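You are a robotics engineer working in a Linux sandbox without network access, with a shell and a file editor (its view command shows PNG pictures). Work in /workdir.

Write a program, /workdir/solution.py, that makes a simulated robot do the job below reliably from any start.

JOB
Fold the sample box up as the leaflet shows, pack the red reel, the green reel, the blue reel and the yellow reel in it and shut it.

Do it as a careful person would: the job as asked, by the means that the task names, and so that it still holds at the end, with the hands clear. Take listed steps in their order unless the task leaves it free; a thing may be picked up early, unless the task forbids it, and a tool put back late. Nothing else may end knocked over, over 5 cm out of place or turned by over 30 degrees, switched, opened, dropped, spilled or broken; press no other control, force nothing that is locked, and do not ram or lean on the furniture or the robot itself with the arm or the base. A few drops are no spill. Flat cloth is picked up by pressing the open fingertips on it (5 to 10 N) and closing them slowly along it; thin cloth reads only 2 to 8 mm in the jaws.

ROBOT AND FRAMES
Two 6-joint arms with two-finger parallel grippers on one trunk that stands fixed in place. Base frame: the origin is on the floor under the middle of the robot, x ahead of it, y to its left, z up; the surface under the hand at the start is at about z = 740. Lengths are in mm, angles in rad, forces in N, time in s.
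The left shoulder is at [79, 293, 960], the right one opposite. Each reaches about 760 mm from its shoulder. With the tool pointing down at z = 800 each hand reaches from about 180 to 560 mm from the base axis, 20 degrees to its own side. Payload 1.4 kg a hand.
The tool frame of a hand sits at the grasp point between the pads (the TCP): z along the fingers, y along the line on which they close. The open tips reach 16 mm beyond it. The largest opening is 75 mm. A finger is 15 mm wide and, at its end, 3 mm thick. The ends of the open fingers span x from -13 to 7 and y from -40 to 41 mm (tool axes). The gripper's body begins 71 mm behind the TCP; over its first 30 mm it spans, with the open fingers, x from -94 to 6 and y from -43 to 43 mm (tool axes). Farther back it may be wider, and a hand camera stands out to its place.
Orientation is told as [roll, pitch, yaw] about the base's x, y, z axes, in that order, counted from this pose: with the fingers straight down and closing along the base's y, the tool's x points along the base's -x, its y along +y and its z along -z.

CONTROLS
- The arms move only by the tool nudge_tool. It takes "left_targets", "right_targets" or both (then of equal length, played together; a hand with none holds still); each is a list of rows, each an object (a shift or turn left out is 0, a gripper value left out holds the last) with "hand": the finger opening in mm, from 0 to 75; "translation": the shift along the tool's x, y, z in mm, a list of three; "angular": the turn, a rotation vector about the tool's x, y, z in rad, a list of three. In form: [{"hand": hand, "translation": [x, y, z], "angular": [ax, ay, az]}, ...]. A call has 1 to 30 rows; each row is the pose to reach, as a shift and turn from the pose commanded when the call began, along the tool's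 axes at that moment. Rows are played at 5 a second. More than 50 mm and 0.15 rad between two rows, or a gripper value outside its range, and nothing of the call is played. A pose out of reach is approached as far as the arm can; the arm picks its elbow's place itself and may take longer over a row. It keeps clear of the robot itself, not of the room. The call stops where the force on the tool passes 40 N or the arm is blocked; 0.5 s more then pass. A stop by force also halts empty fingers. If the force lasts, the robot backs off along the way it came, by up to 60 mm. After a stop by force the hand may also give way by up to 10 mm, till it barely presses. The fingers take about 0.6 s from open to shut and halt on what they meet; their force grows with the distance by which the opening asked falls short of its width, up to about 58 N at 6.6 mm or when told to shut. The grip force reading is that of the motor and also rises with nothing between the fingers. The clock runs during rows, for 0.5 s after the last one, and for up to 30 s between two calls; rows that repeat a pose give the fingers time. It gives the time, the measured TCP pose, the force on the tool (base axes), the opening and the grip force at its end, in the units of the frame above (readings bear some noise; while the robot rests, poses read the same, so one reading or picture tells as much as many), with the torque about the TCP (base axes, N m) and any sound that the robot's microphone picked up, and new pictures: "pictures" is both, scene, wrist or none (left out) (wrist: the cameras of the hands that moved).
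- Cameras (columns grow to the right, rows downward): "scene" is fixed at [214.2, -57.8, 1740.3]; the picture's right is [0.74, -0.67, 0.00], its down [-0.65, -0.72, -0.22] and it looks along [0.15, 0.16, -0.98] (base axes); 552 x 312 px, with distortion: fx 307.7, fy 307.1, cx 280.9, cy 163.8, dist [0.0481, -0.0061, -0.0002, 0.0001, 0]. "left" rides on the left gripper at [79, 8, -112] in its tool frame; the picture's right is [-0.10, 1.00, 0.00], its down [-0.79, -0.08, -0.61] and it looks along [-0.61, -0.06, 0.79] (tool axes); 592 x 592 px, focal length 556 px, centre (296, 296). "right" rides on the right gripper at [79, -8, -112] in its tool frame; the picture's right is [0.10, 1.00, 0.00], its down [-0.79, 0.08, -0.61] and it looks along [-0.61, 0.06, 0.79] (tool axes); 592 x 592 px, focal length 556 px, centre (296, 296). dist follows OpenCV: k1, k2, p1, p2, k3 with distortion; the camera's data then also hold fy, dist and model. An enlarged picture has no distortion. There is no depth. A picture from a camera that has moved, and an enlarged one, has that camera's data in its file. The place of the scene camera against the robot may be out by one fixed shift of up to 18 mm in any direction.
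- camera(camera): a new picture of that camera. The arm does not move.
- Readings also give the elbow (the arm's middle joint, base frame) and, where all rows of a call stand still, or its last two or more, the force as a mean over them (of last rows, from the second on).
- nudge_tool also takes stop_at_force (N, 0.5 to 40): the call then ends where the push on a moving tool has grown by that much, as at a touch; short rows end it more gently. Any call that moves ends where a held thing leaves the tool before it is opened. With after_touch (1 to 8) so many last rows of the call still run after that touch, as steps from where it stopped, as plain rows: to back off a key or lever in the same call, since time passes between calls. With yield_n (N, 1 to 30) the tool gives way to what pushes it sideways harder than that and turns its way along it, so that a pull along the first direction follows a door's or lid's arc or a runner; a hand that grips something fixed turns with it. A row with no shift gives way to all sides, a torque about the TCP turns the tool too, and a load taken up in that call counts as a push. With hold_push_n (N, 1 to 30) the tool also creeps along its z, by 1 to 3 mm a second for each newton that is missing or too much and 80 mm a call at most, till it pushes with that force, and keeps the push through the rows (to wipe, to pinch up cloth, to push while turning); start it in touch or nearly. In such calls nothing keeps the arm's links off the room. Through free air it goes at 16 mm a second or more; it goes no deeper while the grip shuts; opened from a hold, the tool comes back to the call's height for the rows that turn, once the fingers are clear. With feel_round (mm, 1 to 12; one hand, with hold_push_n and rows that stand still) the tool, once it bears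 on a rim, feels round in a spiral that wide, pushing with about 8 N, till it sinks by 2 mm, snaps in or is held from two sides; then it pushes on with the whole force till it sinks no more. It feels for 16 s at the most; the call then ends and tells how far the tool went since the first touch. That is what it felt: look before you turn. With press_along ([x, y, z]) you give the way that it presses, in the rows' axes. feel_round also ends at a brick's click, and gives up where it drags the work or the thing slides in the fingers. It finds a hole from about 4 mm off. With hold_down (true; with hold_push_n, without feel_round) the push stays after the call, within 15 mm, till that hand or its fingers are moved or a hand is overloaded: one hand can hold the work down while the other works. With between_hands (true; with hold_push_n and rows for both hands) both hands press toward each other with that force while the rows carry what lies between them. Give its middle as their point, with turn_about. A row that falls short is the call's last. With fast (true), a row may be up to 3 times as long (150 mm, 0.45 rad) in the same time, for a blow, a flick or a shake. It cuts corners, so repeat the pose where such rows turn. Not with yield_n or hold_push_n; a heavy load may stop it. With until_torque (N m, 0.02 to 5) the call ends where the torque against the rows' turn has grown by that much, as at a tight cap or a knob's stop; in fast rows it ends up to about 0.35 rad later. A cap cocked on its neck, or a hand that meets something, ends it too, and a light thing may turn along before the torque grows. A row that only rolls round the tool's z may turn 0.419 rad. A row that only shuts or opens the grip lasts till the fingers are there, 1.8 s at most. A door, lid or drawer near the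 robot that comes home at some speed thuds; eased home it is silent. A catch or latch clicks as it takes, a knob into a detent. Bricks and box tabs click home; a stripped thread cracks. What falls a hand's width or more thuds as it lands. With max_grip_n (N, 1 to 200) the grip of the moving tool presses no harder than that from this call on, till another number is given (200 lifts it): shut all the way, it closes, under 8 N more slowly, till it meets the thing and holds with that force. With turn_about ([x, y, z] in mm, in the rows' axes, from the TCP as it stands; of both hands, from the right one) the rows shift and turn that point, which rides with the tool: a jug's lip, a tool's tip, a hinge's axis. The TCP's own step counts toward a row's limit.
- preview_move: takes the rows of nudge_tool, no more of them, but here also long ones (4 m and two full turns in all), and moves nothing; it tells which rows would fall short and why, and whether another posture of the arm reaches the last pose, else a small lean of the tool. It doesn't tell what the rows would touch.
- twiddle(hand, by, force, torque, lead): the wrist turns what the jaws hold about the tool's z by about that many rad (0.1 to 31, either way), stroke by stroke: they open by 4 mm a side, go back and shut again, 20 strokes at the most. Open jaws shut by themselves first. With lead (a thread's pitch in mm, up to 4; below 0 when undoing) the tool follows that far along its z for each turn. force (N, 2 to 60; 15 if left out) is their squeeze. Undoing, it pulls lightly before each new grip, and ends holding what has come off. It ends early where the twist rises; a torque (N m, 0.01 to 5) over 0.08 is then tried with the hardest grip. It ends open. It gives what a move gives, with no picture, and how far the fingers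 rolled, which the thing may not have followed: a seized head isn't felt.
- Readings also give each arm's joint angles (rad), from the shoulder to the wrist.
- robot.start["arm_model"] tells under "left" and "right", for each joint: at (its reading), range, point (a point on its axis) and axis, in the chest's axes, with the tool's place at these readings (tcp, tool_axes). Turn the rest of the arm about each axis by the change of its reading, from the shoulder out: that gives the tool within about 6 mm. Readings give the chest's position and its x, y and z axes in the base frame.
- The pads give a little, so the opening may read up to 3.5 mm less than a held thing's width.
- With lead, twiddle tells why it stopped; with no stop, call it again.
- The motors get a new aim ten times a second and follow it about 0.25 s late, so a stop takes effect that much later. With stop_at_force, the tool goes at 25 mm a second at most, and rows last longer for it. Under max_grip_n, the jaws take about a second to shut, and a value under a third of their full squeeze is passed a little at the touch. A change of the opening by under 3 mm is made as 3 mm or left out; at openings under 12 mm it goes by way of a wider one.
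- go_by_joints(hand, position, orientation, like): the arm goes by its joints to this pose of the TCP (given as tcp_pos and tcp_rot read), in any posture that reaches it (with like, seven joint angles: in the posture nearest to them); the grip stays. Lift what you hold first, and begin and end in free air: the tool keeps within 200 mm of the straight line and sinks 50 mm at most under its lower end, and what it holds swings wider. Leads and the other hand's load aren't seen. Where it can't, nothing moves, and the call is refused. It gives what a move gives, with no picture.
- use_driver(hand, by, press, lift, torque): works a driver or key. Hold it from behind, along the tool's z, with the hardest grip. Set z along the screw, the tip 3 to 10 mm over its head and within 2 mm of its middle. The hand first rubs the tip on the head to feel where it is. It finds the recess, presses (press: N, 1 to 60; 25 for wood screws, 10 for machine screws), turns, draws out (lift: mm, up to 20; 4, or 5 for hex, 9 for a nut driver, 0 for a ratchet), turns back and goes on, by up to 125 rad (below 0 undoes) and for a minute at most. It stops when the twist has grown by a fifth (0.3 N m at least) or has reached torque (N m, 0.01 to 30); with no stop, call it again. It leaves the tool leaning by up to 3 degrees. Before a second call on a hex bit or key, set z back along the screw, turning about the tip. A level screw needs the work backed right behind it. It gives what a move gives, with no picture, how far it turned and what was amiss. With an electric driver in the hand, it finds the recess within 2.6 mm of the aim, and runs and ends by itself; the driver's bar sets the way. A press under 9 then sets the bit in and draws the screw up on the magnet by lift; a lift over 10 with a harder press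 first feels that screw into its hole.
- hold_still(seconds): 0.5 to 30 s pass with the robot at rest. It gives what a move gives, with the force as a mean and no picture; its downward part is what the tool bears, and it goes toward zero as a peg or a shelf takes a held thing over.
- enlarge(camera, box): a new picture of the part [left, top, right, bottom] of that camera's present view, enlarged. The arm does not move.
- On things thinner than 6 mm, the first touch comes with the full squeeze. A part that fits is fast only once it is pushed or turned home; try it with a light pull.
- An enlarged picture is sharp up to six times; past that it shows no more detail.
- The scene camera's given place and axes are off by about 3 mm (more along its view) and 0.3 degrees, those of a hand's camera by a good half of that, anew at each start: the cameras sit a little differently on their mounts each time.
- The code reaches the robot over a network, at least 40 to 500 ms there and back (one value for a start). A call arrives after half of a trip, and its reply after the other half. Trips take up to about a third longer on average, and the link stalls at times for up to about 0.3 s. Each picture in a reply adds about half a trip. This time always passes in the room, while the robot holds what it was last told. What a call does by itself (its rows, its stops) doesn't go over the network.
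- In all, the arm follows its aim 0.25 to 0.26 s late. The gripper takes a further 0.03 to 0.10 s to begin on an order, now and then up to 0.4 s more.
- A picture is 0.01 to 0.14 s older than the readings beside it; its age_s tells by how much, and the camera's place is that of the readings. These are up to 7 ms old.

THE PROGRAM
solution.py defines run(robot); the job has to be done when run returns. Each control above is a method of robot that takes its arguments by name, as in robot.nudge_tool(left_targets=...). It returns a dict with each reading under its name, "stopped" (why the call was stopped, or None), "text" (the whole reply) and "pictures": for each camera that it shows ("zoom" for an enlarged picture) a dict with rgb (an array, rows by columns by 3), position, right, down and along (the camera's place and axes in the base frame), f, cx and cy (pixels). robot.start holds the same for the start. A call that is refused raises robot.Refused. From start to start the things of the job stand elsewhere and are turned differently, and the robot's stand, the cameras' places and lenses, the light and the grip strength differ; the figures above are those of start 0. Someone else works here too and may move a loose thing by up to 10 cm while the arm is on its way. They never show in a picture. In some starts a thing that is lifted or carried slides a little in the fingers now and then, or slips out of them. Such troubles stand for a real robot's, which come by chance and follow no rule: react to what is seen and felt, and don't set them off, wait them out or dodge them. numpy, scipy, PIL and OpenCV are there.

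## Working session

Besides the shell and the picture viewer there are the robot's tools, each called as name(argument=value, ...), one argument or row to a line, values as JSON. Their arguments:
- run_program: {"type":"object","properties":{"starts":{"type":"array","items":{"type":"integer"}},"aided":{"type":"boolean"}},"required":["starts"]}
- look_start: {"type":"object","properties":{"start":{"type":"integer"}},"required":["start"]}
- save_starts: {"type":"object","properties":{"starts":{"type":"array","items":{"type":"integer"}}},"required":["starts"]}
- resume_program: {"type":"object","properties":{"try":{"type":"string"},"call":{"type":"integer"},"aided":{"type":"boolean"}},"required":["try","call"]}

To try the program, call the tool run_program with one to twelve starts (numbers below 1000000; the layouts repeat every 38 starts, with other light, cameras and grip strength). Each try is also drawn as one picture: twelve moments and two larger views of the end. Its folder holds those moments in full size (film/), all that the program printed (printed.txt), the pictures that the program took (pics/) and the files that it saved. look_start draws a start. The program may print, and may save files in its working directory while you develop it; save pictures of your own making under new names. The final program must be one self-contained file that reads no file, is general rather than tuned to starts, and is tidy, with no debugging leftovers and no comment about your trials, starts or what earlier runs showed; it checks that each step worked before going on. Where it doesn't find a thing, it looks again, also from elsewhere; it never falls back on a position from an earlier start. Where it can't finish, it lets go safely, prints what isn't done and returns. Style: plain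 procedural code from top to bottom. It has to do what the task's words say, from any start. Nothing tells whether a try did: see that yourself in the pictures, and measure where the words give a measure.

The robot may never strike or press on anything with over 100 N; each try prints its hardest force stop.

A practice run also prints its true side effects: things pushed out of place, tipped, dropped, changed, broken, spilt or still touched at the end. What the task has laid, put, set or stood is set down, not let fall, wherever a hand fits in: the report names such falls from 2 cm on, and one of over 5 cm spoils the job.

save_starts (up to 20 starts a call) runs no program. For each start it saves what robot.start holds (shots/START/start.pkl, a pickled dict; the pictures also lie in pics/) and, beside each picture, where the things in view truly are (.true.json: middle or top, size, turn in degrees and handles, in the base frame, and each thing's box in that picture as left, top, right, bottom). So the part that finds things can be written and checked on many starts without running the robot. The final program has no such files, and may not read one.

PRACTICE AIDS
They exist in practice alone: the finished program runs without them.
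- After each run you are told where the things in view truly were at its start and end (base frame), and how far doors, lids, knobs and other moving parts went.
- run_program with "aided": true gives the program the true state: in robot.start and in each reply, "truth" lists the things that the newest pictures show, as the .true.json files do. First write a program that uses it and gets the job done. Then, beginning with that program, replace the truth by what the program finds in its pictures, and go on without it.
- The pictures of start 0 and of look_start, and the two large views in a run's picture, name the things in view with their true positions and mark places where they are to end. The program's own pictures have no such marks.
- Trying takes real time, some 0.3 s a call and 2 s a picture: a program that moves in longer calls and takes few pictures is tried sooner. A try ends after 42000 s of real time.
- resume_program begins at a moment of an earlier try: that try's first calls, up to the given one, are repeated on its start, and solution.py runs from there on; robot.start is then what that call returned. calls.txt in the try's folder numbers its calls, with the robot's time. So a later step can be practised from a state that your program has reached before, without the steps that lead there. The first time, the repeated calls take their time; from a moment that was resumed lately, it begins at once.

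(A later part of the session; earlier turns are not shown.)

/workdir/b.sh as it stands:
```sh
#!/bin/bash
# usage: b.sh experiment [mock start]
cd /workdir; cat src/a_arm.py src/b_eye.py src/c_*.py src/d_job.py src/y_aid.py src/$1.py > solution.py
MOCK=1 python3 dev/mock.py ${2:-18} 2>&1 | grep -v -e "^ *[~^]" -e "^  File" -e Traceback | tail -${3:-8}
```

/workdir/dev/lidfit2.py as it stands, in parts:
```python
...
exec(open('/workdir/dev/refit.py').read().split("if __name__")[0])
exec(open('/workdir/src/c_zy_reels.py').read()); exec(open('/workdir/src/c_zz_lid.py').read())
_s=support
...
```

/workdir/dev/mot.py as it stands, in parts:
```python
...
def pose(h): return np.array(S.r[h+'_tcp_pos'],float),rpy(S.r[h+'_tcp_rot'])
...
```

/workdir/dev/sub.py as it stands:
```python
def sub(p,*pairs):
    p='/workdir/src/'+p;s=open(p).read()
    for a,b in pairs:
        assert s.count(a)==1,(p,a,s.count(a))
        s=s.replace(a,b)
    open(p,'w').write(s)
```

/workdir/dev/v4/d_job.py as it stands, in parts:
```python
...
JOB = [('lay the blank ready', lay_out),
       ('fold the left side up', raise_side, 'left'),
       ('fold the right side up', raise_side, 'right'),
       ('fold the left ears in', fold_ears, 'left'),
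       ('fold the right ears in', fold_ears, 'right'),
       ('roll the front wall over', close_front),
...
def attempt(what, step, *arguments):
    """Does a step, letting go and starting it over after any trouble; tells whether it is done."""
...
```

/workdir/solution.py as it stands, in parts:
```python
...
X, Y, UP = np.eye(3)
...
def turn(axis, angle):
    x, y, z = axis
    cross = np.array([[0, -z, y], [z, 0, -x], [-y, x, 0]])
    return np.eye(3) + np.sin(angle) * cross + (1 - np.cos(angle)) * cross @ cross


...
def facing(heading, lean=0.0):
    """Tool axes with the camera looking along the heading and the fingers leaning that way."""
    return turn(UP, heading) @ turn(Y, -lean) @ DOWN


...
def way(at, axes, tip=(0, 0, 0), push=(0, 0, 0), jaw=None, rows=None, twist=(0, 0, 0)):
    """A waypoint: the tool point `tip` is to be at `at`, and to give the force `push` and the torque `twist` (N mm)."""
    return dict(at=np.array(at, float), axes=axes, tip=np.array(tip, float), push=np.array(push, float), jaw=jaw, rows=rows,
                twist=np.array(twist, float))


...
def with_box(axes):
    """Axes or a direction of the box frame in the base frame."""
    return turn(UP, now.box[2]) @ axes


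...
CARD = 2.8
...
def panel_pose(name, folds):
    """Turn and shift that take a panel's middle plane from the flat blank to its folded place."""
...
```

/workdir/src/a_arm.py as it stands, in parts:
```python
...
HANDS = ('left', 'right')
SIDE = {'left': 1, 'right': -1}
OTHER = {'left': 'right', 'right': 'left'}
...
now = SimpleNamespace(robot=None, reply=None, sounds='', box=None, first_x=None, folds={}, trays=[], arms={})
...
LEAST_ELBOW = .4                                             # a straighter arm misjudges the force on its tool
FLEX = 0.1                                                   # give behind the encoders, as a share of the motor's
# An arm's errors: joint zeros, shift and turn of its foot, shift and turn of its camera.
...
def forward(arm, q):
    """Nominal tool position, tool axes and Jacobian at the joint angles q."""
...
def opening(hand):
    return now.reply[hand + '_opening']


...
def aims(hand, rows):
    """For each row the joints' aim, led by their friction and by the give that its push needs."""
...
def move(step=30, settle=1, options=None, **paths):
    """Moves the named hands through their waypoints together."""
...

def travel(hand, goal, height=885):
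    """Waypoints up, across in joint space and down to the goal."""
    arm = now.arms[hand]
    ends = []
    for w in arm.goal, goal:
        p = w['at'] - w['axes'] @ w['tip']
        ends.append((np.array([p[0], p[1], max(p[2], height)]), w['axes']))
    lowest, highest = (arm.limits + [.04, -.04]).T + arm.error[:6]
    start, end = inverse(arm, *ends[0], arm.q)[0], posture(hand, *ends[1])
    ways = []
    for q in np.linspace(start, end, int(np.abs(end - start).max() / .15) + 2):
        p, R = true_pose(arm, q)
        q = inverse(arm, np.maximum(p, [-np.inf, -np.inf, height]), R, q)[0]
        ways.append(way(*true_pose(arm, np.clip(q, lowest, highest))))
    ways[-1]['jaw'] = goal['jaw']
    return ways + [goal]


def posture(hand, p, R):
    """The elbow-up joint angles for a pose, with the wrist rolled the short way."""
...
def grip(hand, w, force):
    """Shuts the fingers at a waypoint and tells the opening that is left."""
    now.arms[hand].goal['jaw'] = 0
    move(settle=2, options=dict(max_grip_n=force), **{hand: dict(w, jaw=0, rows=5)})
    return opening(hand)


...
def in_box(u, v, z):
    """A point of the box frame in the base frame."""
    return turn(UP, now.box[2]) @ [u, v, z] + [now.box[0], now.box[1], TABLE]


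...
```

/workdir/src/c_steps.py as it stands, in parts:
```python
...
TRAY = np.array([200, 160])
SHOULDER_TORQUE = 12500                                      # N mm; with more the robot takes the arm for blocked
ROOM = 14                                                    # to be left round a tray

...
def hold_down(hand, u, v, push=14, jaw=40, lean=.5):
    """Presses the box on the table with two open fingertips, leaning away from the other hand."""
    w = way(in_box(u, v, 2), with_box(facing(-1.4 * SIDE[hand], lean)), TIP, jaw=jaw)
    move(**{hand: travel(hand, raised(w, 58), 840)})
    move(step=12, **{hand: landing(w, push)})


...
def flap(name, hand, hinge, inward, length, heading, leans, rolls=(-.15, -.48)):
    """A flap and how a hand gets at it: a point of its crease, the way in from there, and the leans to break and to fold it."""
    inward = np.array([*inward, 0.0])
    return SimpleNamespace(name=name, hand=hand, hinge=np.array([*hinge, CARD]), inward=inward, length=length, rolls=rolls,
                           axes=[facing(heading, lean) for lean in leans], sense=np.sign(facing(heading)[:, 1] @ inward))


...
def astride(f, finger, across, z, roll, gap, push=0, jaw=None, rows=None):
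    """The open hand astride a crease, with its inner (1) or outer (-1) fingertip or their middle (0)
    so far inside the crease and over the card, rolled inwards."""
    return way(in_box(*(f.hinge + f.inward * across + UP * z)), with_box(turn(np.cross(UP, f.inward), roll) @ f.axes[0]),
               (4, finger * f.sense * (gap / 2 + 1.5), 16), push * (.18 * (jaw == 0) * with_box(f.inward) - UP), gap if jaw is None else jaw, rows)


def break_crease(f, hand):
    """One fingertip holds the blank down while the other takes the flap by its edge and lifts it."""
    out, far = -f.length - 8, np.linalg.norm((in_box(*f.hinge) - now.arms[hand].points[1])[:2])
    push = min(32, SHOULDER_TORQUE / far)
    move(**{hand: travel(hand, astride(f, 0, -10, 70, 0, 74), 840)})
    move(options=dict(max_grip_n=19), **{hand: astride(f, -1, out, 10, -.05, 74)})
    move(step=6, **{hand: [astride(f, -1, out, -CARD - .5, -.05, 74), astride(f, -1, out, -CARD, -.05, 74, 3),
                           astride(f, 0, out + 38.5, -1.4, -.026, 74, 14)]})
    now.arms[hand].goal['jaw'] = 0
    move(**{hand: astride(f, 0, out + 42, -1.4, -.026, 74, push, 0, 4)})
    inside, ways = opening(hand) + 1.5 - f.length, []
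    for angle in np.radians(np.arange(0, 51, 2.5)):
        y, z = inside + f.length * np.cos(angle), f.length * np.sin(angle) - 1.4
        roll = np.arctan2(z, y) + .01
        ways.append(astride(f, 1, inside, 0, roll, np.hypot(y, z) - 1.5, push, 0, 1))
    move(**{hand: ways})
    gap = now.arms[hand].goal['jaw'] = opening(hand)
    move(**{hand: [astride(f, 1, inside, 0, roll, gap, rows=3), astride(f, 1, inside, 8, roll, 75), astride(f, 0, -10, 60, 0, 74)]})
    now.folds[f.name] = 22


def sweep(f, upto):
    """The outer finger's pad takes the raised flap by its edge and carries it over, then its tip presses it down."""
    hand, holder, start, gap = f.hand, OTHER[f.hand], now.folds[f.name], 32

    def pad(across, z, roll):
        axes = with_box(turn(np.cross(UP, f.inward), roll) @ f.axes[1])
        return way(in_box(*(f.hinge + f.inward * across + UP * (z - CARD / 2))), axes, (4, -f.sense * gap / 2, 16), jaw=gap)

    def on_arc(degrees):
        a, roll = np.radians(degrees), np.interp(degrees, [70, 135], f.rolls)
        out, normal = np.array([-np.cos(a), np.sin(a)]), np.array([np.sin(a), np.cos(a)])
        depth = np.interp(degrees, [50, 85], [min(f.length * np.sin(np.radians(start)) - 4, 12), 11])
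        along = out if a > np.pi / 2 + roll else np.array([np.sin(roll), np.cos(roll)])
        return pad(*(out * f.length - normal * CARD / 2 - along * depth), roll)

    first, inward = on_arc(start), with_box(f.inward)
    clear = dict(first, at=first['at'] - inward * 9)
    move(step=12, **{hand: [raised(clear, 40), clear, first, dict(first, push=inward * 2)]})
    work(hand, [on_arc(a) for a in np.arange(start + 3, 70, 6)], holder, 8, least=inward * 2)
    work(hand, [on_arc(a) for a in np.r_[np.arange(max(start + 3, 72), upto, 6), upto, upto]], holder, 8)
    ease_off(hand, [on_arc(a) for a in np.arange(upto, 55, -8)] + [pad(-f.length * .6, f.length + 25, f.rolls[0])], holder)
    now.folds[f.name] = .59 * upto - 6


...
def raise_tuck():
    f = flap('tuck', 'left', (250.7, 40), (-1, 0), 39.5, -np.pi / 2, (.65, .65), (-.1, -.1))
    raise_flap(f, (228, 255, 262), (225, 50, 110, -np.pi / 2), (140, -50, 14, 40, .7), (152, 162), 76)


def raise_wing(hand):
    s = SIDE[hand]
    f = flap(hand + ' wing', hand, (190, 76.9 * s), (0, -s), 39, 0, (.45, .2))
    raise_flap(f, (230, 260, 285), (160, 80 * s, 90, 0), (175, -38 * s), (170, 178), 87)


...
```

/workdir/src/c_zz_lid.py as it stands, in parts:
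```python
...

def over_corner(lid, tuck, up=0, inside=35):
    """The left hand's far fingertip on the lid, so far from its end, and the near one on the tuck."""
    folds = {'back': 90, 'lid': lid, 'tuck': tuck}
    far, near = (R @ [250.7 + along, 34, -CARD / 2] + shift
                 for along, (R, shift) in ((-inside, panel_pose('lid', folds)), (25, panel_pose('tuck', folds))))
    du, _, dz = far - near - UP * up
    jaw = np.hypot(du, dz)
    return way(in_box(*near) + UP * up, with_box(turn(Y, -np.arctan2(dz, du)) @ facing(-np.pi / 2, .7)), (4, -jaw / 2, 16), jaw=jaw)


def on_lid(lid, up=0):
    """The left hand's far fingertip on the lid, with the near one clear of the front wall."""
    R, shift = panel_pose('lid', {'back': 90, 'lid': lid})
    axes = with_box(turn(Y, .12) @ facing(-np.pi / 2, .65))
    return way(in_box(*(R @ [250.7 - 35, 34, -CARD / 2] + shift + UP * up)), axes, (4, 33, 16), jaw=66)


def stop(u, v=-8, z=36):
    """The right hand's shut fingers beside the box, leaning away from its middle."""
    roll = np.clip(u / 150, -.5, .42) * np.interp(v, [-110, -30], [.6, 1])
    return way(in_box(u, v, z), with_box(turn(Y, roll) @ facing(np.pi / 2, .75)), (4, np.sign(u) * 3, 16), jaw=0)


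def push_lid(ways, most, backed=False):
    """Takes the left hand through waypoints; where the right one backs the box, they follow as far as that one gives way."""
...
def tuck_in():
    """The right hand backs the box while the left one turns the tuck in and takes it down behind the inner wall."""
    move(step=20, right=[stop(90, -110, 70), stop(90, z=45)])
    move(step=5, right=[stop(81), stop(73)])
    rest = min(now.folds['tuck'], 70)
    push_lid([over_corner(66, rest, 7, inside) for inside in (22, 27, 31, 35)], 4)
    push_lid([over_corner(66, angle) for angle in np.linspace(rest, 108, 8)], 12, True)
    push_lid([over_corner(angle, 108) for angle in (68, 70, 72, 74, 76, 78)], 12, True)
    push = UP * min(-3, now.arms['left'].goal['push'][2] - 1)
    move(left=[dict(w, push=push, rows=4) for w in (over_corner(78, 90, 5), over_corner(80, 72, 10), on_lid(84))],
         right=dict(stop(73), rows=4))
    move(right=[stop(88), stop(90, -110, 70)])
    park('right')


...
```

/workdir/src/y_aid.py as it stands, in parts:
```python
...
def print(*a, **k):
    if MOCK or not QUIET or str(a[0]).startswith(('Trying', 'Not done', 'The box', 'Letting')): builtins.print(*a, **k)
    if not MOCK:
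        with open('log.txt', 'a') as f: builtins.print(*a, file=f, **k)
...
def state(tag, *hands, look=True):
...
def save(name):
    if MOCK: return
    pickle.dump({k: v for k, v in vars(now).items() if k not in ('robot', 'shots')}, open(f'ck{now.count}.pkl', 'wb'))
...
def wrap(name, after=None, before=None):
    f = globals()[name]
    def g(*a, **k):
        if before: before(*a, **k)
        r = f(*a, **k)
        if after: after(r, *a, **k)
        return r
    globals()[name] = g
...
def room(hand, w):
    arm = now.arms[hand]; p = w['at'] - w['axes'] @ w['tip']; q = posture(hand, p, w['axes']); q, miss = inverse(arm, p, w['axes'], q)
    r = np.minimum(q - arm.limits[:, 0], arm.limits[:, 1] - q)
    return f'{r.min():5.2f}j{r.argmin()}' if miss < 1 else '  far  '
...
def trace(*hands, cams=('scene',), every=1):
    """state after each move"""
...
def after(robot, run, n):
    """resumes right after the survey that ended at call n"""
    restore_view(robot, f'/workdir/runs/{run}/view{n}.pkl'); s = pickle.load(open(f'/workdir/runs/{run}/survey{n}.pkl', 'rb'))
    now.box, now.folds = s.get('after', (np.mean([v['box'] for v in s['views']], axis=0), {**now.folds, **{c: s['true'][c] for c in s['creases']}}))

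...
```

```bash
cd /workdir; cat > /tmp/p.py <<'E'
import sys; sys.path.insert(0,'dev')
from sub import sub
sub('c_steps.py',
("(140, -50, 14, 40, .7), (152, 162), 76)","(140, -50, 14, 40, .7), (105, 115), 48)"),
("39.5, -np.pi / 2, (.65, .65), (-.1, -.1))","39.5, -np.pi / 2, (.3, .65), (-.1, -.1))"),
("39, 0, (.45, .2))","39, 0, (.35, .2))"),
("SHOULDER_TORQUE = 12500                                      # N mm; with more the robot takes the arm for blocked\n",""),
("""    out, far = -f.length - 8, np.linalg.norm((in_box(*f.hinge) - now.arms[hand].points[1])[:2])
    push = min(32, SHOULDER_TORQUE / far)
""","""    out = -f.length - 8
"""),
("""    now.arms[hand].goal['jaw'] = 0
    move(**{hand: astride(f, 0, out + 42, -1.4, -.026, 74, push, 0, 4)})
""","""    now.arms[hand].goal['jaw'] = 0
    push = 30 * bearable(hand, astride(f, 0, out + 42, -1.4, -.026, 74, 30, 0))
    move(**{hand: astride(f, 0, out + 42, -1.4, -.026, 74, push, 0, 4)})
"""),
("np.arange(0, 51, 2.5)","np.arange(0, 52, 3)"),
("""        roll = np.arctan2(z, y) + .01
        ways.append(astride(f, 1, inside, 0, roll, np.hypot(y, z) - 1.5, push, 0, 1))
    move(**{hand: ways})
    gap = now.arms[hand].goal['jaw'] = opening(hand)
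    move(**{hand: [astride(f, 1, inside, 0, roll, gap, rows=3), astride(f, 1, inside, 8, roll, 75), astride(f, 0, -10, 60, 0, 74)]})
""","""        roll, gap = np.arctan2(z, y) + .01, np.hypot(y, z) - 1.5
        ways.append(astride(f, 1, inside, 0, roll, gap, push, 0, 1))
    move(**{hand: ways + [astride(f, 1, inside, 0, roll, gap, push, rows=1), astride(f, 1, inside, 0, roll, gap, rows=4)]})
    move(**{hand: [astride(f, 1, inside, 8, roll, 75), astride(f, 0, -10, 60, 0, 74)]})
"""))
sub('a_arm.py',
("FLEX = 0.1  ","LONGEST_LEAD = 136                                           # a tool that rests farther from its aim is taken for blocked\nFLEX = 0.1  "),
("def travel(hand, goal","""def bearable(hand, w):
    \"\"\"The share of a waypoint's push that the soft arm can keep up at rest.\"\"\"
    row, = aims(hand, [w])
    return min(1, LONGEST_LEAD / np.linalg.norm(row.pose[0] - forward(now.arms[hand], row.q)[0]))


def travel(hand, goal"""))
E
python3 /tmp/p.py
cat > src/e1.py <<'E'
def run(robot):
    after(robot, '123_start12', 472)
    wrap('bearable', lambda r, h, w: print('  push', round(30 * r, 1)))
    wrap('break_crease', lambda r, *a: state('    broke'))
    wrap('sweep', lambda r, *a: state('    swept'))
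    for task in JOB[6:9]:
        if not attempt(*task): return
E
./b.sh e1 12 20
```

```text
== 6 fold the tuck up #472
  push 26.0
   ARMS 15 8 [[519.0, 49.0, 828.0], [394.0, -46.0, 808.0]] ([(3, -84, 65, -62), (3, -84, 65, -62)], [455.0, -7.0, 914.0])
== 7 fold the left wing up #514
  push 30
   ARMS 58 5 [[447.0, 98.0, 829.0], [429.0, -32.0, 752.0]] ([(3, -24, 23, -29), (3, -107, 24, -81)], [458.0, 35.0, 866.0])
== 8 fold the right wing up #567
  push 24.0
mock ok 150 calls
```

```bash
cd /workdir; cat > src/e2.py <<'E'
def run(robot):
    after(robot, '123_start12', 472)
    def lead(h, w):
        a = now.arms[h]; p = w['at'] - w['axes'] @ w['tip']; a.q = posture(h, p, w['axes'])
        return f"{30 * bearable(h, w):3.0f}"
    for hand in HANDS:
      s = SIDE[hand]
      for x, y in (230, 0), (260, -35), (260, 0), (260, 35), (285, -35), (285, 35):
        now.box = np.array([x, y * s, 0.])
        out = []
        for lean in .2, .3, .35, .45:
            f = flap(hand + ' wing', hand, (190, 76.9 * s), (0, -s), 39, 0, (lean, .2))
            out.append(f"{lean}: " + ' '.join(lead(h, astride(f, 0, -5, 0, 0, 74, 30, 0)) + room(h, astride(f, 1, 29, 0, .55, 63)) for h in (hand, OTHER[hand])))
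        print(hand, x, y, ' | '.join(out))
E
./b.sh e2 12 20
```

```text
left 230 0 0.2:  30 0.25j3  24 1.13j2 | 0.3:  30 0.42j3  22 1.23j1 | 0.35:  30 0.50j3  22 1.22j5 | 0.45:  30 0.66j3  20 1.19j5
left 260 -35 0.2:  30  far    24 1.08j2 | 0.3:  30 0.01j2  23 1.21j1 | 0.35:  30 0.23j3  22 1.24j1 | 0.45:  30 0.45j3  20 1.26j2
   lean 472 0.05 True [450.  82. 743.] [0.74 1.46 0.31 1.19 1.7  0.75]
left 260 0 0.2:  30 0.11j3  23 0.96j2 | 0.3:  30 0.34j3  22 1.10j2 | 0.35:  30 0.44j3  21 1.16j2 | 0.45:  30 0.63j3  19 1.22j1
left 260 35 0.2:  30 0.32j3  22 0.80j2 | 0.3:  30 0.51j3  21 0.96j2 | 0.35:  30 0.60j3  20 1.02j2 | 0.45:  30 0.77j3  19 1.14j2
left 285 -35 0.2:  30  far    24 0.92j2 | 0.3:  30  far    22 1.08j2 | 0.35:  30  far    21 1.15j2 | 0.45:  30 0.34j2  19 1.22j1
left 285 35 0.2:  30 0.21j3  21 0.61j2 | 0.3:  30 0.44j3  20 0.80j2 | 0.35:  30 0.54j3  19 0.88j2 | 0.45:  30 0.74j3  18 1.01j2
right 230 0 0.2:  30 0.22j3  25 1.17j2 | 0.3:  30 0.40j3  24 1.23j5 | 0.35:  30 0.48j3  23 1.21j5 | 0.45:  30 0.65j3  21 1.18j5
right 260 -35 0.2:  30  far    26 1.13j2 | 0.3:  30  far    24 1.24j1 | 0.35:  30 0.14j2  23 1.26j1 | 0.45:  29 0.43j3  21 1.22j2
right 260 0 0.2:  30-0.01j2  25 1.01j2 | 0.3:  30 0.31j3  23 1.15j2 | 0.35:  30 0.42j3  22 1.20j1 | 0.45:  30 0.61j3  20 1.21j5
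right 260 35 0.2:  30 0.29j3  23 0.86j2 | 0.3:  30 0.48j3  22 1.01j2 | 0.35:  30 0.58j3  21 1.07j2 | 0.45:  30 0.76j3  20 1.17j5
right 285 -35 0.2:  30  far    25 0.98j2 | 0.3:  30  far    23 1.13j2 | 0.35:  30  far    22 1.20j2 | 0.45:  27 0.24j2  21 1.24j1
right 285 35 0.2:  30 0.14j2  22 0.68j2 | 0.3:  30 0.41j3  21 0.86j2 | 0.35:  30 0.52j3  21 0.93j2 | 0.45:  28 0.72j3  19 1.06j2
mock ok 0 calls
```

```bash
cd /workdir; sed -i 's/39, 0, (.35, .2))/39, 0, (.45, .2))/' src/c_steps.py; ./b.sh e1 12 20
```

```text
== 6 fold the tuck up #472
  push 26.0
   ARMS 15 8 [[519.0, 49.0, 828.0], [394.0, -46.0, 808.0]] ([(3, -84, 65, -62), (3, -84, 65, -62)], [455.0, -7.0, 914.0])
== 7 fold the left wing up #514
  push 30
   ARMS 58 7 [[442.0, 93.0, 829.0], [429.0, -32.0, 752.0]] ([(3, -24, 23, -29), (3, -107, 24, -81)], [449.0, 30.0, 867.0])
== 8 fold the right wing up #567
  push 28.2
mock ok 148 calls
```

resume_program(
  try="123_start12",
  call=472,
  aided=true,
)

```text
start 12: the program ran to its end; ended at 1731 s after 300 calls; force stops 0; side effects: none; picture: runs/128_start12/film.png
truly, at the start (base frame, mm): sample box middle [312.0, 80.0, 741.0], turned -109.0 degrees; reel middle [314.0, 345.0, 754.0], turned -14.0 degrees; sample box inside top [313.0, 79.0, 743.0], turned -109.0 degrees; reel middle [336.0, 432.0, 754.0], turned -14.0 degrees; reel middle [364.0, -180.0, 754.0], turned -120.0 degrees; reel middle [442.0, -225.0, 754.0], turned -120.0 degrees; sample box right back ear middle [368.0, -51.0, 741.0], turned to 0.0 degrees (shut 90.0, open 0.0); sample box right side middle [278.0, -21.0, 741.0], turned to -0.0 degrees (shut 90.0, open 0.0); sample box left front ear middle [253.0, 211.0, 741.0], turned to -0.0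 degrees (shut 90.0, open 0.0); sample box left side middle [345.0, 180.0, 741.0], turned to -0.0 degrees (shut 90.0, open 0.0); sample box right lid wing middle [461.0, -71.0, 741.0], turned to 0.0 degrees (shut 90.0, open 0.0); sample box back wall middle [402.0, 49.0, 741.0], turned to -0.0 degrees (shut 90.0, open 0.0); second sample tray middle [403.0, -203.0, 746.0], turned -120.0 degrees; sample box right front ear middle [186.0, 11.0, 741.0], turned to -0.0 degrees (shut 90.0, open 0.0); first sample tray middle [325.0, 389.0, 746.0], turned -14.0 degrees; sample box left back ear middle [435.0, 149.0, 741.0], turned to 0.0 degrees (shut 90.0, open 0.0)
truly, at the end (base frame, mm): sample box middle [252.0, 15.0, 742.0], turned -90.0 degrees; reel middle [314.0, 345.0, 754.0], turned -14.0 degrees; sample box inside top [253.0, 15.0, 743.0], turned -90.0 degrees; reel middle [364.0, -180.0, 754.0], turned -120.0 degrees; reel middle [442.0, -225.0, 754.0], turned -120.0 degrees; first sample tray middle [325.0, 389.0, 746.0], turned -14.0 degrees; sample box left side middle [252.0, 97.0, 766.0], turned to 89.9 degrees (shut 90.0, open 0.0); second sample tray middle [403.0, -203.0, 746.0], turned -120.0 degrees; sample box left back ear middle [319.0, 69.0, 766.0], turned to 92.8 degrees (shut 90.0, open 0.0); sample box right side middle [251.0, -66.0, 766.0], turned to 89.9 degrees (shut 90.0, open 0.0); sample box wall top middle [183.0, 16.0, 790.0], turned to 87.3 degrees (shut 90.0, open 0.0); sample box right back ear middle [318.0, -40.0, 766.0], turned to 93.7 degrees (shut 90.0, open 0.0); sample box left lid wing middle [441.0, 90.0, 760.0], turned to 92.8 degrees (shut 90.0, open 0.0); sample box front wall middle [180.0, 16.0, 766.0], turned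 to 89.4 degrees (shut 90.0, open 0.0); sample box back wall middle [347.0, 15.0, 742.0], turned to -0.0 degrees (shut 90.0, open 0.0); sample box right lid wing middle [440.0, -62.0, 760.0], turned to 91.2 degrees (shut 90.0, open 0.0)
truly, parts that move: sample box right back ear turns from 90 (shut) to 0 (open) degrees: 0 at the start, 0 to 93.7 on the way, 93.7 at the end; sample box right side turns from 90 (shut) to 0 (open) degrees: -0 at the start, -0 to 90 on the way, 89.9 at the end; sample box left front ear turns from 90 (shut) to 0 (open) degrees: -0 at the start, -0 to -0 on the way, -0 at the end; sample box left side turns from 90 (shut) to 0 (open) degrees: -0 at the start, -0 to 90 on the way, 89.9 at the end; sample box right lid wing turns from 90 (shut) to 0 (open) degrees: 0 at the start, 0 to 160.6 on the way, 91.2 at the end; sample box back wall turns from 90 (shut) to 0 (open) degrees: -0 at the start, -0.3 to -0 on the way, -0 at the end; sample box right front ear turns from 90 (shut) to 0 (open) degrees: -0 at the start, -0 to -0 on the way, -0 at the end; sample box left back ear turns from 90 (shut) to 0 (open) degrees: 0 at the start, 0 to 92.9 on the way, 92.8 at the end
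== 6 fold the tuck up #472
  see #476 l 259,19,0 err 1.8,4.6,1.2 tuck=0(0) 2
  push 26.0
    broke #483 | 251,15,742 y-1 t0 lbe=93 ls=90 rbe=94 rs=90 tuck=17
  see #487 l 253,20,0 err 2.0,4.9,1.1 tuck=18(17) 2
    swept #510 | 251,15,742 y-1 t0 tuck=26
  see #516 l 253,20,0 err 1.9,4.6,1.3 tuck=27(26) 2
    swept #537 | 250,15,742 y0 t0 tuck=52
  see #543 l 252,20,1 err 2.5,4.8,0.5 tuck=52(52) 2
== 7 fold the left wing up #544
  see #548 l 253,20,1 err 2.7,5.2,0.7 lw=0(0) 2
  push 30
    broke #555 | 251,16,742 y0 t0 lw=18 top=87
  see #559 l 252,21,1 err 1.3,5.1,0.7 lw=21(18) 2
    swept #592 | 251,16,742 y0 t0 lw=93
  see #598 l 253,22,1 err 2.1,5.5,0.7 lw=95(93) 2
== 8 fold the right wing up #599
  see #603 r 253,21,1 err 2.1,4.7,0.7 rw=0(0) 2
  push 28.4
    broke #610 | 251,15,742 y0 t0 rw=18
  see #614 r 254,20,1 err 3.0,4.9,0.7 rw=18(18) 2
    swept #648 | 251,15,742 y0 t0 front=89
  see #654 r 254,20,1 err 2.9,4.6,0.7 rw=20(19) 2
    swept #687 | 251,15,742 y0 t0 
  see #693 r 254,20,1 err 3.0,4.6,0.7 rw=20(18) 2
    swept #726 | 251,15,742 y0 t0 
  see #732 r 254,20,1 err 2.5,4.8,0.7 rw=20(18) 2
    swept #765 | 252,15,742 y0 t0 rw=91
  see #771 r 254,20,1 err 2.3,4.8,0.7 rw=92(91) 2
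```

```bash
cd /workdir; cat > src/e1.py <<'E'
def run(robot):
    after(robot, '128_start12', 614)
    hand, s = 'right', -1
    f = flap(hand + ' wing', hand, (190, 76.9 * s), (0, -s), 39, 0, (.45, .2))
    move(**{hand: travel(hand, astride(f, 0, -10, 70, 0, 74), 840)})
    hold_down('left', 175, -38 * s)
    trace('right', cams=('right',))
    sweep(f, 100)
E
./b.sh e1 12 20
```

```text
mock ok 21 calls
```

resume_program(
  try="128_start12",
  call=614,
  aided=true,
)

```text
start 12: the program ran to its end; ended at 1505 s after 39 calls; force stops 0; side effects: sample box lid is still touched; picture: runs/129_start12/film.png
truly, at the start (base frame, mm): sample box middle [312.0, 80.0, 741.0], turned -109.0 degrees; reel middle [314.0, 345.0, 754.0], turned -14.0 degrees; sample box inside top [313.0, 79.0, 743.0], turned -109.0 degrees; reel middle [336.0, 432.0, 754.0], turned -14.0 degrees; reel middle [364.0, -180.0, 754.0], turned -120.0 degrees; reel middle [442.0, -225.0, 754.0], turned -120.0 degrees; sample box right back ear middle [368.0, -51.0, 741.0], turned to 0.0 degrees (shut 90.0, open 0.0); sample box right side middle [278.0, -21.0, 741.0], turned to -0.0 degrees (shut 90.0, open 0.0); sample box left front ear middle [253.0, 211.0, 741.0], turned to -0.0 degrees (shut 90.0, open 0.0); sample box left side middle [345.0, 180.0, 741.0], turned to -0.0 degrees (shut 90.0, open 0.0); sample box right lid wing middle [461.0, -71.0, 741.0], turned to 0.0 degrees (shut 90.0, open 0.0); sample box back wall middle [402.0, 49.0, 741.0], turned to -0.0 degrees (shut 90.0, open 0.0); second sample tray middle [403.0, -203.0, 746.0], turned -120.0 degrees; sample box right front ear middle [186.0, 11.0, 741.0], turned to -0.0 degrees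 (shut 90.0, open 0.0); first sample tray middle [325.0, 389.0, 746.0], turned -14.0 degrees; sample box left back ear middle [435.0, 149.0, 741.0], turned to 0.0 degrees (shut 90.0, open 0.0)
truly, at the end (base frame, mm): sample box middle [251.0, 15.0, 742.0], turned -90.0 degrees; sample box inside top [253.0, 15.0, 743.0], turned -90.0 degrees; reel middle [336.0, 432.0, 754.0], turned -14.0 degrees; reel middle [364.0, -180.0, 754.0], turned -120.0 degrees; reel middle [442.0, -225.0, 754.0], turned -120.0 degrees; sample box left lid wing middle [441.0, 91.0, 760.0], turned to 92.8 degrees (shut 90.0, open 0.0); sample box lid middle [438.0, 14.0, 741.0], turned to 0.0 degrees (shut 90.0, open 0.0); sample box right lid wing middle [440.0, -80.0, 747.0], turned to 18.7 degrees (shut 90.0, open 0.0); sample box back wall middle [347.0, 15.0, 741.0], turned to -0.0 degrees (shut 90.0, open 0.0); sample box lid flap middle [516.0, 14.0, 757.0], turned to 52.1 degrees (shut 90.0, open 0.0); sample box left back ear middle [319.0, 70.0, 766.0], turned to 92.9 degrees (shut 90.0, open 0.0); sample box right back ear middle [318.0, -40.0, 766.0], turned to 93.7 degrees (shut 90.0, open 0.0); second sample tray middle [403.0, -203.0, 746.0], turned -120.0 degrees; sample box left side middle [252.0, 97.0, 766.0], turned to 89.9 degrees (shut 90.0, open 0.0); sample box right side middle [251.0, -66.0, 766.0], turned to 89.9 degrees (shut 90.0, open 0.0); sample box wall top middle [183.0, 16.0, 790.0], turned to 87.3 degrees (shut 90.0, open 0.0)
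truly, parts that move: sample box right back ear turns from 90 (shut) to 0 (open) degrees: 0 at the start, 0 to 93.7 on the way, 93.7 at the end; sample box right side turns from 90 (shut) to 0 (open) degrees: -0 at the start, -0 to 90 on the way, 89.9 at the end; sample box left front ear turns from 90 (shut) to 0 (open) degrees: -0 at the start, -0 to -0 on the way, -0 at the end; sample box left side turns from 90 (shut) to 0 (open) degrees: -0 at the start, -0 to 90 on the way, 89.9 at the end; sample box right lid wing turns from 90 (shut) to 0 (open) degrees: 0 at the start, 0 to 32.8 on the way, 18.7 at the end; sample box back wall turns from 90 (shut) to 0 (open) degrees: -0 at the start, -0.3 to -0 on the way, -0 at the end; sample box right front ear turns from 90 (shut) to 0 (open) degrees: -0 at the start, -0 to -0 on the way, -0 at the end; sample box left back ear turns from 90 (shut) to 0 (open) degrees: 0 at the start, 0 to 92.9 on the way, 92.9 at the end
    #619 r e[0,2,1] F[0,-1,1] o36.5 g1 | 251,15,742 y0 t0 front=89 lbe=93 ls=90 lw=93 rbe=94 rs=90 rw=18 top=87 tuck=52
    #621 r e[1,1,-1] F[-3,-3,0] o33.4 g1 | 251,15,742 y0 t0 
    #623 r e[0,-1,-5] F[0,-2,-4] o33.4 g1 | 251,15,742 y0 t0 rw=21
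    #625 r e[0,0,-1] F[0,-2,-4] o33.4 g1 | 251,15,742 y0 t0 rw=30
    #627 r e[-1,-2,-1] F[4,-1,-3] o33.4 g0 | 251,15,742 y0 t0 rw=33
    #629 r e[1,10,5] F[1,0,-2] o33.4 g0 | 251,15,742 y0 t0 rw=19
    #631 r e[1,8,3] F[0,-1,-2] o33.4 g0 | 251,15,742 y0 t0 
    #633 r e[2,10,3] F[0,-1,-2] o33.4 g0 | 251,15,742 y0 t0 
    #635 r e[4,12,6] F[-2,-2,0] o33.4 g0 | 251,15,742 y0 t0 
    #637 r e[4,11,3] F[-4,-4,0] o33.4 g0 | 251,15,742 y0 t0 
    #639 r e[3,9,2] F[0,-2,2] o33.4 g0 | 251,15,742 y0 t0 
    #641 r e[-2,-1,-4] F[7,4,-2] o33.4 g0 | 251,15,742 y0 t0 
    #643 r e[-3,-1,-3] F[2,0,0] o33.4 g0 | 251,15,742 y0 t0 
    #645 r e[0,0,-1] F[4,3,-1] o33.4 g0 | 251,15,742 y0 t0 
    #647 r e[1,-1,0] F[5,2,-2] o33.4 g0 | 251,15,742 y0 t0 
    #649 r e[1,-1,1] F[1,0,-1] o33.4 g0 | 251,15,742 y0 t0 
    #651 r e[1,-1,1] F[3,2,-1] o33.4 g0 | 251,15,742 y0 t0 
    #653 r e[0,-2,-2] F[0,0,-2] o33.4 g0 | 251,15,742 y0 t0
```

```bash
cd /workdir; ls runs/129_start12/pics | head -30; python3 - <<'E'
from PIL import Image
import glob
fs=sorted(glob.glob('runs/129_start12/pics/*right.png'))
print(fs[:8])
ims=[Image.open(f).crop((96,200,496,592)) for f in fs[:8]]
W=Image.new('RGB',(1600,784))
for i,m in enumerate(ims): W.paste(m,((i%4)*400,(i//4)*392))
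W.save('/tmp/m.png')
E
```

```text
675_right.json
675_right.png
680_right.json
680_right.png
682_right.json
682_right.png
684_right.json
684_right.png
686_right.json
686_right.png
688_right.json
688_right.png
690_right.json
690_right.png
692_right.json
692_right.png
694_right.json
694_right.png
696_right.json
696_right.png
698_right.json
698_right.png
700_right.json
700_right.png
702_right.json
702_right.png
704_right.json
704_right.png
706_right.json
706_right.png
['runs/129_start12/pics/675_right.png', 'runs/129_start12/pics/680_right.png', 'runs/129_start12/pics/682_right.png', 'runs/129_start12/pics/684_right.png', 'runs/129_start12/pics/686_right.png', 'runs/129_start12/pics/688_right.png', 'runs/129_start12/pics/690_right.png', 'runs/129_start12/pics/692_right.png']
```

View /tmp/m.png

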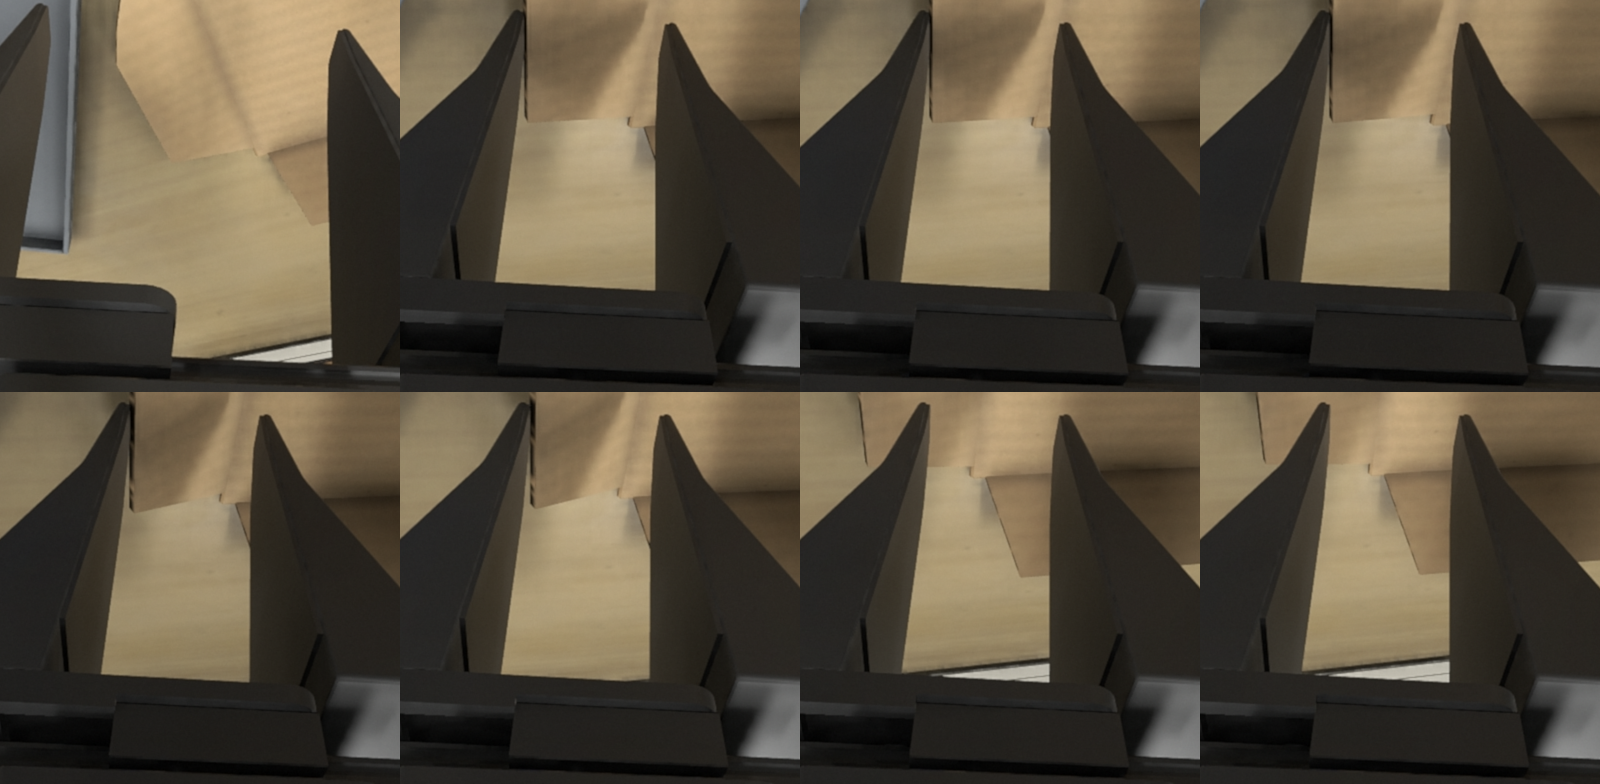

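```bash
cd /workdir; cat > /tmp/p.py <<'E'
import sys; sys.path.insert(0,'dev')
from sub import sub
sub('c_steps.py',
("dict(first, push=inward * 2)]})","dict(first, push=inward * 3)]})"),
("np.arange(start + 3, 70, 6)], holder, 8, least=inward * 2)","np.arange(start + 3, 70, 6)], holder, 8, least=inward * 4)"),
("np.arange(0, 52, 3)","[*range(0, 52, 3), 53, 53]"))
E
python3 /tmp/p.py; grep -n "53, 53" src/c_steps.py; ./b.sh e1 12 20
```

```text
189:    for angle in np.radians([*range(0, 52, 3), 53, 53]):
mock ok 21 calls
```

resume_program(
  try="128_start12",
  call=614,
  aided=true,
)

```text
start 12: the program ran to its end; ended at 1505 s after 39 calls; force stops 0; side effects: sample box lid is still touched; picture: runs/130_start12/film.png
truly, at the start (base frame, mm): sample box middle [312.0, 80.0, 741.0], turned -109.0 degrees; reel middle [314.0, 345.0, 754.0], turned -14.0 degrees; sample box inside top [313.0, 79.0, 743.0], turned -109.0 degrees; reel middle [336.0, 432.0, 754.0], turned -14.0 degrees; reel middle [364.0, -180.0, 754.0], turned -120.0 degrees; reel middle [442.0, -225.0, 754.0], turned -120.0 degrees; sample box right back ear middle [368.0, -51.0, 741.0], turned to 0.0 degrees (shut 90.0, open 0.0); sample box right side middle [278.0, -21.0, 741.0], turned to -0.0 degrees (shut 90.0, open 0.0); sample box left front ear middle [253.0, 211.0, 741.0], turned to -0.0 degrees (shut 90.0, open 0.0); sample box left side middle [345.0, 180.0, 741.0], turned to -0.0 degrees (shut 90.0, open 0.0); sample box right lid wing middle [461.0, -71.0, 741.0], turned to 0.0 degrees (shut 90.0, open 0.0); sample box back wall middle [402.0, 49.0, 741.0], turned to -0.0 degrees (shut 90.0, open 0.0); second sample tray middle [403.0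, -203.0, 746.0], turned -120.0 degrees; sample box right front ear middle [186.0, 11.0, 741.0], turned to -0.0 degrees (shut 90.0, open 0.0); first sample tray middle [325.0, 389.0, 746.0], turned -14.0 degrees; sample box left back ear middle [435.0, 149.0, 741.0], turned to 0.0 degrees (shut 90.0, open 0.0)
truly, at the end (base frame, mm): sample box middle [251.0, 15.0, 742.0], turned -90.0 degrees; reel middle [314.0, 345.0, 754.0], turned -14.0 degrees; sample box inside top [253.0, 15.0, 743.0], turned -90.0 degrees; reel middle [336.0, 432.0, 754.0], turned -14.0 degrees; reel middle [364.0, -180.0, 754.0], turned -120.0 degrees; reel middle [442.0, -225.0, 754.0], turned -120.0 degrees; sample box left lid wing middle [441.0, 91.0, 760.0], turned to 92.8 degrees (shut 90.0, open 0.0); sample box lid middle [438.0, 14.0, 741.0], turned to 0.0 degrees (shut 90.0, open 0.0); sample box right lid wing middle [440.0, -74.0, 756.0], turned to 51.0 degrees (shut 90.0, open 0.0); sample box back wall middle [347.0, 15.0, 742.0], turned to -0.1 degrees (shut 90.0, open 0.0); sample box lid flap middle [516.0, 14.0, 757.0], turned to 52.1 degrees (shut 90.0, open 0.0); sample box left back ear middle [318.0, 70.0, 766.0], turned to 92.9 degrees (shut 90.0, open 0.0); sample box right back ear middle [318.0, -40.0, 766.0], turned to 93.7 degrees (shut 90.0, open 0.0); second sample tray middle [403.0, -203.0, 746.0], turned -120.0 degrees; sample box left side middle [252.0, 97.0, 766.0], turned to 89.9 degrees (shut 90.0, open 0.0); sample box right side middle [251.0, -66.0, 766.0], turned to 89.9 degrees (shut 90.0, open 0.0)
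truly, parts that move: sample box right back ear turns from 90 (shut) to 0 (open) degrees: 0 at the start, 0 to 93.7 on the way, 93.7 at the end; sample box right side turns from 90 (shut) to 0 (open) degrees: -0 at the start, -0 to 89.9 on the way, 89.9 at the end; sample box left front ear turns from 90 (shut) to 0 (open) degrees: -0 at the start, -0 to -0 on the way, -0 at the end; sample box left side turns from 90 (shut) to 0 (open) degrees: -0 at the start, -0 to 89.9 on the way, 89.9 at the end; sample box right lid wing turns from 90 (shut) to 0 (open) degrees: 0 at the start, 0 to 92.6 on the way, 51 at the end; sample box back wall turns from 90 (shut) to 0 (open) degrees: -0 at the start, -0.1 to -0 on the way, -0.1 at the end; sample box right front ear turns from 90 (shut) to 0 (open) degrees: -0 at the start, -0 to -0 on the way, -0 at the end; sample box left back ear turns from 90 (shut) to 0 (open) degrees: 0 at the start, 0 to 92.9 on the way, 92.9 at the end
    #619 r e[1,3,2] F[-7,-5,2] o36.9 g1 | 251,15,742 y0 t0 front=89 lbe=93 ls=90 lw=93 rbe=94 rs=90 rw=19 top=87 tuck=52
    #621 r e[0,-1,-1] F[0,-5,0] o31.2 g2 | 251,15,742 y0 t0 
    #623 r e[0,-2,-3] F[3,-2,-2] o31.2 g1 | 251,15,742 y0 t0 rw=23
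    #625 r e[1,-1,-1] F[0,-5,-3] o31.2 g2 | 251,15,742 y0 t0 rw=32
    #627 r e[1,-2,-1] F[0,-4,-3] o31.2 g2 | 251,15,742 y0 t0 rw=36
    #629 r e[0,-3,-2] F[0,-6,-3] o31.2 g2 | 251,15,742 y0 t0 rw=41
    #631 r e[0,-2,0] F[7,-2,-4] o31.5 g2 | 251,15,742 y0 t0 rw=49
    #633 r e[1,-3,-1] F[0,-6,-2] o31.5 g2 | 251,15,742 y0 t0 rw=53
    #635 r e[0,3,3] F[-2,-5,0] o31.2 g2 | 251,15,742 y0 t0 rw=69
    #637 r e[0,4,4] F[-1,-5,0] o31.2 g2 | 251,15,742 y0 t0 rw=75
    #639 r e[0,6,3] F[-2,-5,1] o31.2 g2 | 251,15,742 y0 t0 rw=81
    #641 r e[-1,4,-1] F[4,-2,0] o31.2 g2 | 251,15,742 y0 t0 
    #643 r e[-1,1,-2] F[-1,-4,-2] o31.2 g2 | 251,15,742 y0 t0 
    #645 r e[-1,-1,-2] F[4,-1,0] o31.2 g1 | 251,15,742 y0 t0 
    #647 r e[-1,-2,-1] F[5,-1,-1] o31.2 g1 | 251,15,742 y0 t0 rw=87
    #649 r e[-2,0,-1] F[9,1,-1] o31.2 g2 | 251,15,742 y0 t0 rw=93
    #651 r e[-2,0,-1] F[4,-2,0] o31.2 g2 | 251,15,742 y0 t0 
    #653 r e[0,-3,-2] F[-4,-2,-2] o31.2 g0 | 251,15,742 y0 t0 rw=51
```

```bash
cd /workdir; cat > /tmp/p.py <<'E'
import sys; sys.path.insert(0,'dev')
from sub import sub
s=open('src/c_zz_lid.py').read()
a=s.index('def over_corner'); b=s.index('def on_lid')
s=s[:a]+'''def over_corner(lid, tuck, inside=35, along=25, clear=(0, 0, 0)):
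    """The left hand's far fingertip on the lid, so far inside its end, and the near one so far along the tuck or past its edge."""
    folds, past = {'back': 90, 'lid': lid, 'tuck': tuck}, max(along - 39.5, 0)
    far, near = (R @ [250.7 + offset, LV, -CARD / 2] + shift
                 for offset, (R, shift) in ((-inside, panel_pose('lid', folds)), (along - past, panel_pose('tuck', folds))))
    du, _, dz = far - near - clear
    jaw = np.sqrt(du ** 2 + dz ** 2 - past ** 2)
    roll = turn(Y, -np.arctan2(dz, du) - np.arctan2(past, jaw))
    return way(in_box(*(near + clear - roll @ UP * past)), with_box(roll @ facing(-np.pi / 2, .7)), (4, -jaw / 2, 16), jaw=jaw)


'''+s[b:]
open('src/c_zz_lid.py','w').write(s)
sub('c_zz_lid.py',
("""    push_lid([over_corner(66, rest, 7, inside) for inside in (22, 27, 31, 35)], 4)
    push_lid([over_corner(66, angle) for angle in np.linspace(rest, 108, 8)], 12, True)
""","""    push_lid([over_corner(66, rest, inside, along, -X * clear) for inside, along, clear in ((22, 40, 16), (25, 49, 15), (30, 49, 6))], 4)
    push_lid([over_corner(66, angle, np.interp(angle, [55, 105], [33, 50]), 49) for angle in np.linspace(rest, 104, 9)], 14, True)
    push_lid([over_corner(66, 106, inside, along) for inside, along in ((46, 41), (40, 33), (35, 25))], 14, True)
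"""),
("(over_corner(78, 90, 5), over_corner(80, 72, 10), on_lid(84))","(over_corner(78, 90, clear=UP * 5), over_corner(80, 72, clear=UP * 10), on_lid(84))"),
("[250.7 - 35, 34, -CARD / 2]","[250.7 - 35, LV, -CARD / 2]"),
("def stop(u, v=-8, z=36):","def stop(u, v=RV, z=36):"),
("AJAR = ","LV, RV = 16, 4\nAJAR = "))
E
python3 /tmp/p.py; cat src/e4.py src/e5.py | head -60; tail -12 runs/126_start12/solution.py 2>/dev/null
```

```text
if not MOCK:
    for n, hs in (('break_crease', ()), ('sweep', ()), ('break_ear', ()), ('break_front', ()), ('roll_front', ('right',)), ('lock_front', ()), ('push_lid', ('left', 'right')), ('swing_lid', ())):
        wrap(n, lambda r, *a, n=n, hs=hs: state('    ' + n, *hs))
CHEAT = True
def traced(name, n, *cams):
    f = globals()[name]
    def g(fl, *a):
        if fl.name in n: trace(fl.hand, cams=cams or (fl.hand,))
        try: f(fl, *a)
        finally: trace()
    globals()[name] = g
traced('sweep', ['tuck']); traced('break_crease', ['right wing'])
def run(robot):
    resume(robot, '/workdir/runs/105_start3/ck360.pkl', 6, 13)
    attempt('shut the lid', get_ready, 'left', (364, 371, 379), OVERVIEW)
CHEAT = True
def look(b, l):
    if MOCK: now.folds.update(back=b, lid=l)
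    try: survey('left', LID_LOOK, 'back', 'lid', read=read_lid)
    except Trouble as t:
        print(t); f = true_folds(); now.folds.update(back=f.get('back', b), lid=f.get('lid', l)); now.box = true_box() + [3, -6, 0]
    park('left')
def run(robot):
    after(robot, '107_start3', 732)
    global push_lid
    plain = push_lid
    def push_lid(ways, most, backed=False):
        for i, w in enumerate(ways):
            plain([w], most, backed)
            if not MOCK and (i == len(ways) - 1 or now.show and i % 4 == 0):
                now.truth = []
                for c in 'scene', 'left', 'right': call('camera', camera=c)
                state(f'{i}', 'left', 'right', look=False)
    now.show = False
    look(34, 0)
    swing_lid(); let_go(); state('sprung')
    look(48, 30); now.show = True
    try:
        swing_lid(); tuck_in(); let_go(); state('tucked')
        look(87, 80)
        a = now.folds['back'] + now.folds['lid']
        if a < 160: swing_lid(); tuck_in(); a = 167
        else: move(step=10, left=travel('left', on_lid(a - 90, 25), 860) + [on_lid(a - 90)])
        now.folds.update(AJAR); press_lid(a - 90, 0)
    except Trouble as t:
        print(t); state('x', 'left', 'right'); let_go()
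    park('left'); state('end'); look(87, 93)
        call('camera', camera=c); f = true_folds()
        if set(chain) <= set(f): break
    state('  ', 'left', 'right', look=False)
    R, s = panel_pose(panel, f); print('       ', [f.get(k) for k in chain], 'tip', (R @ [end, 0, 0] + s)[[0, 2]].round(1), 'push', now.arms['left'].goal['push'].round(1))
def tabtip(): tip('inner', ('front', 'top', 'inner'), -173.9)
def run(robot):
    after(robot, '123_start12', 782)
    park('left'); swing_lid()
    trace('left', 'right', cams=('scene',), every=2)
    try: tuck_in()
    except Trouble as t: print(t)
    zoom(0, 0, 150); call('camera', camera='left'); call('camera', camera='right'); state('end')
```

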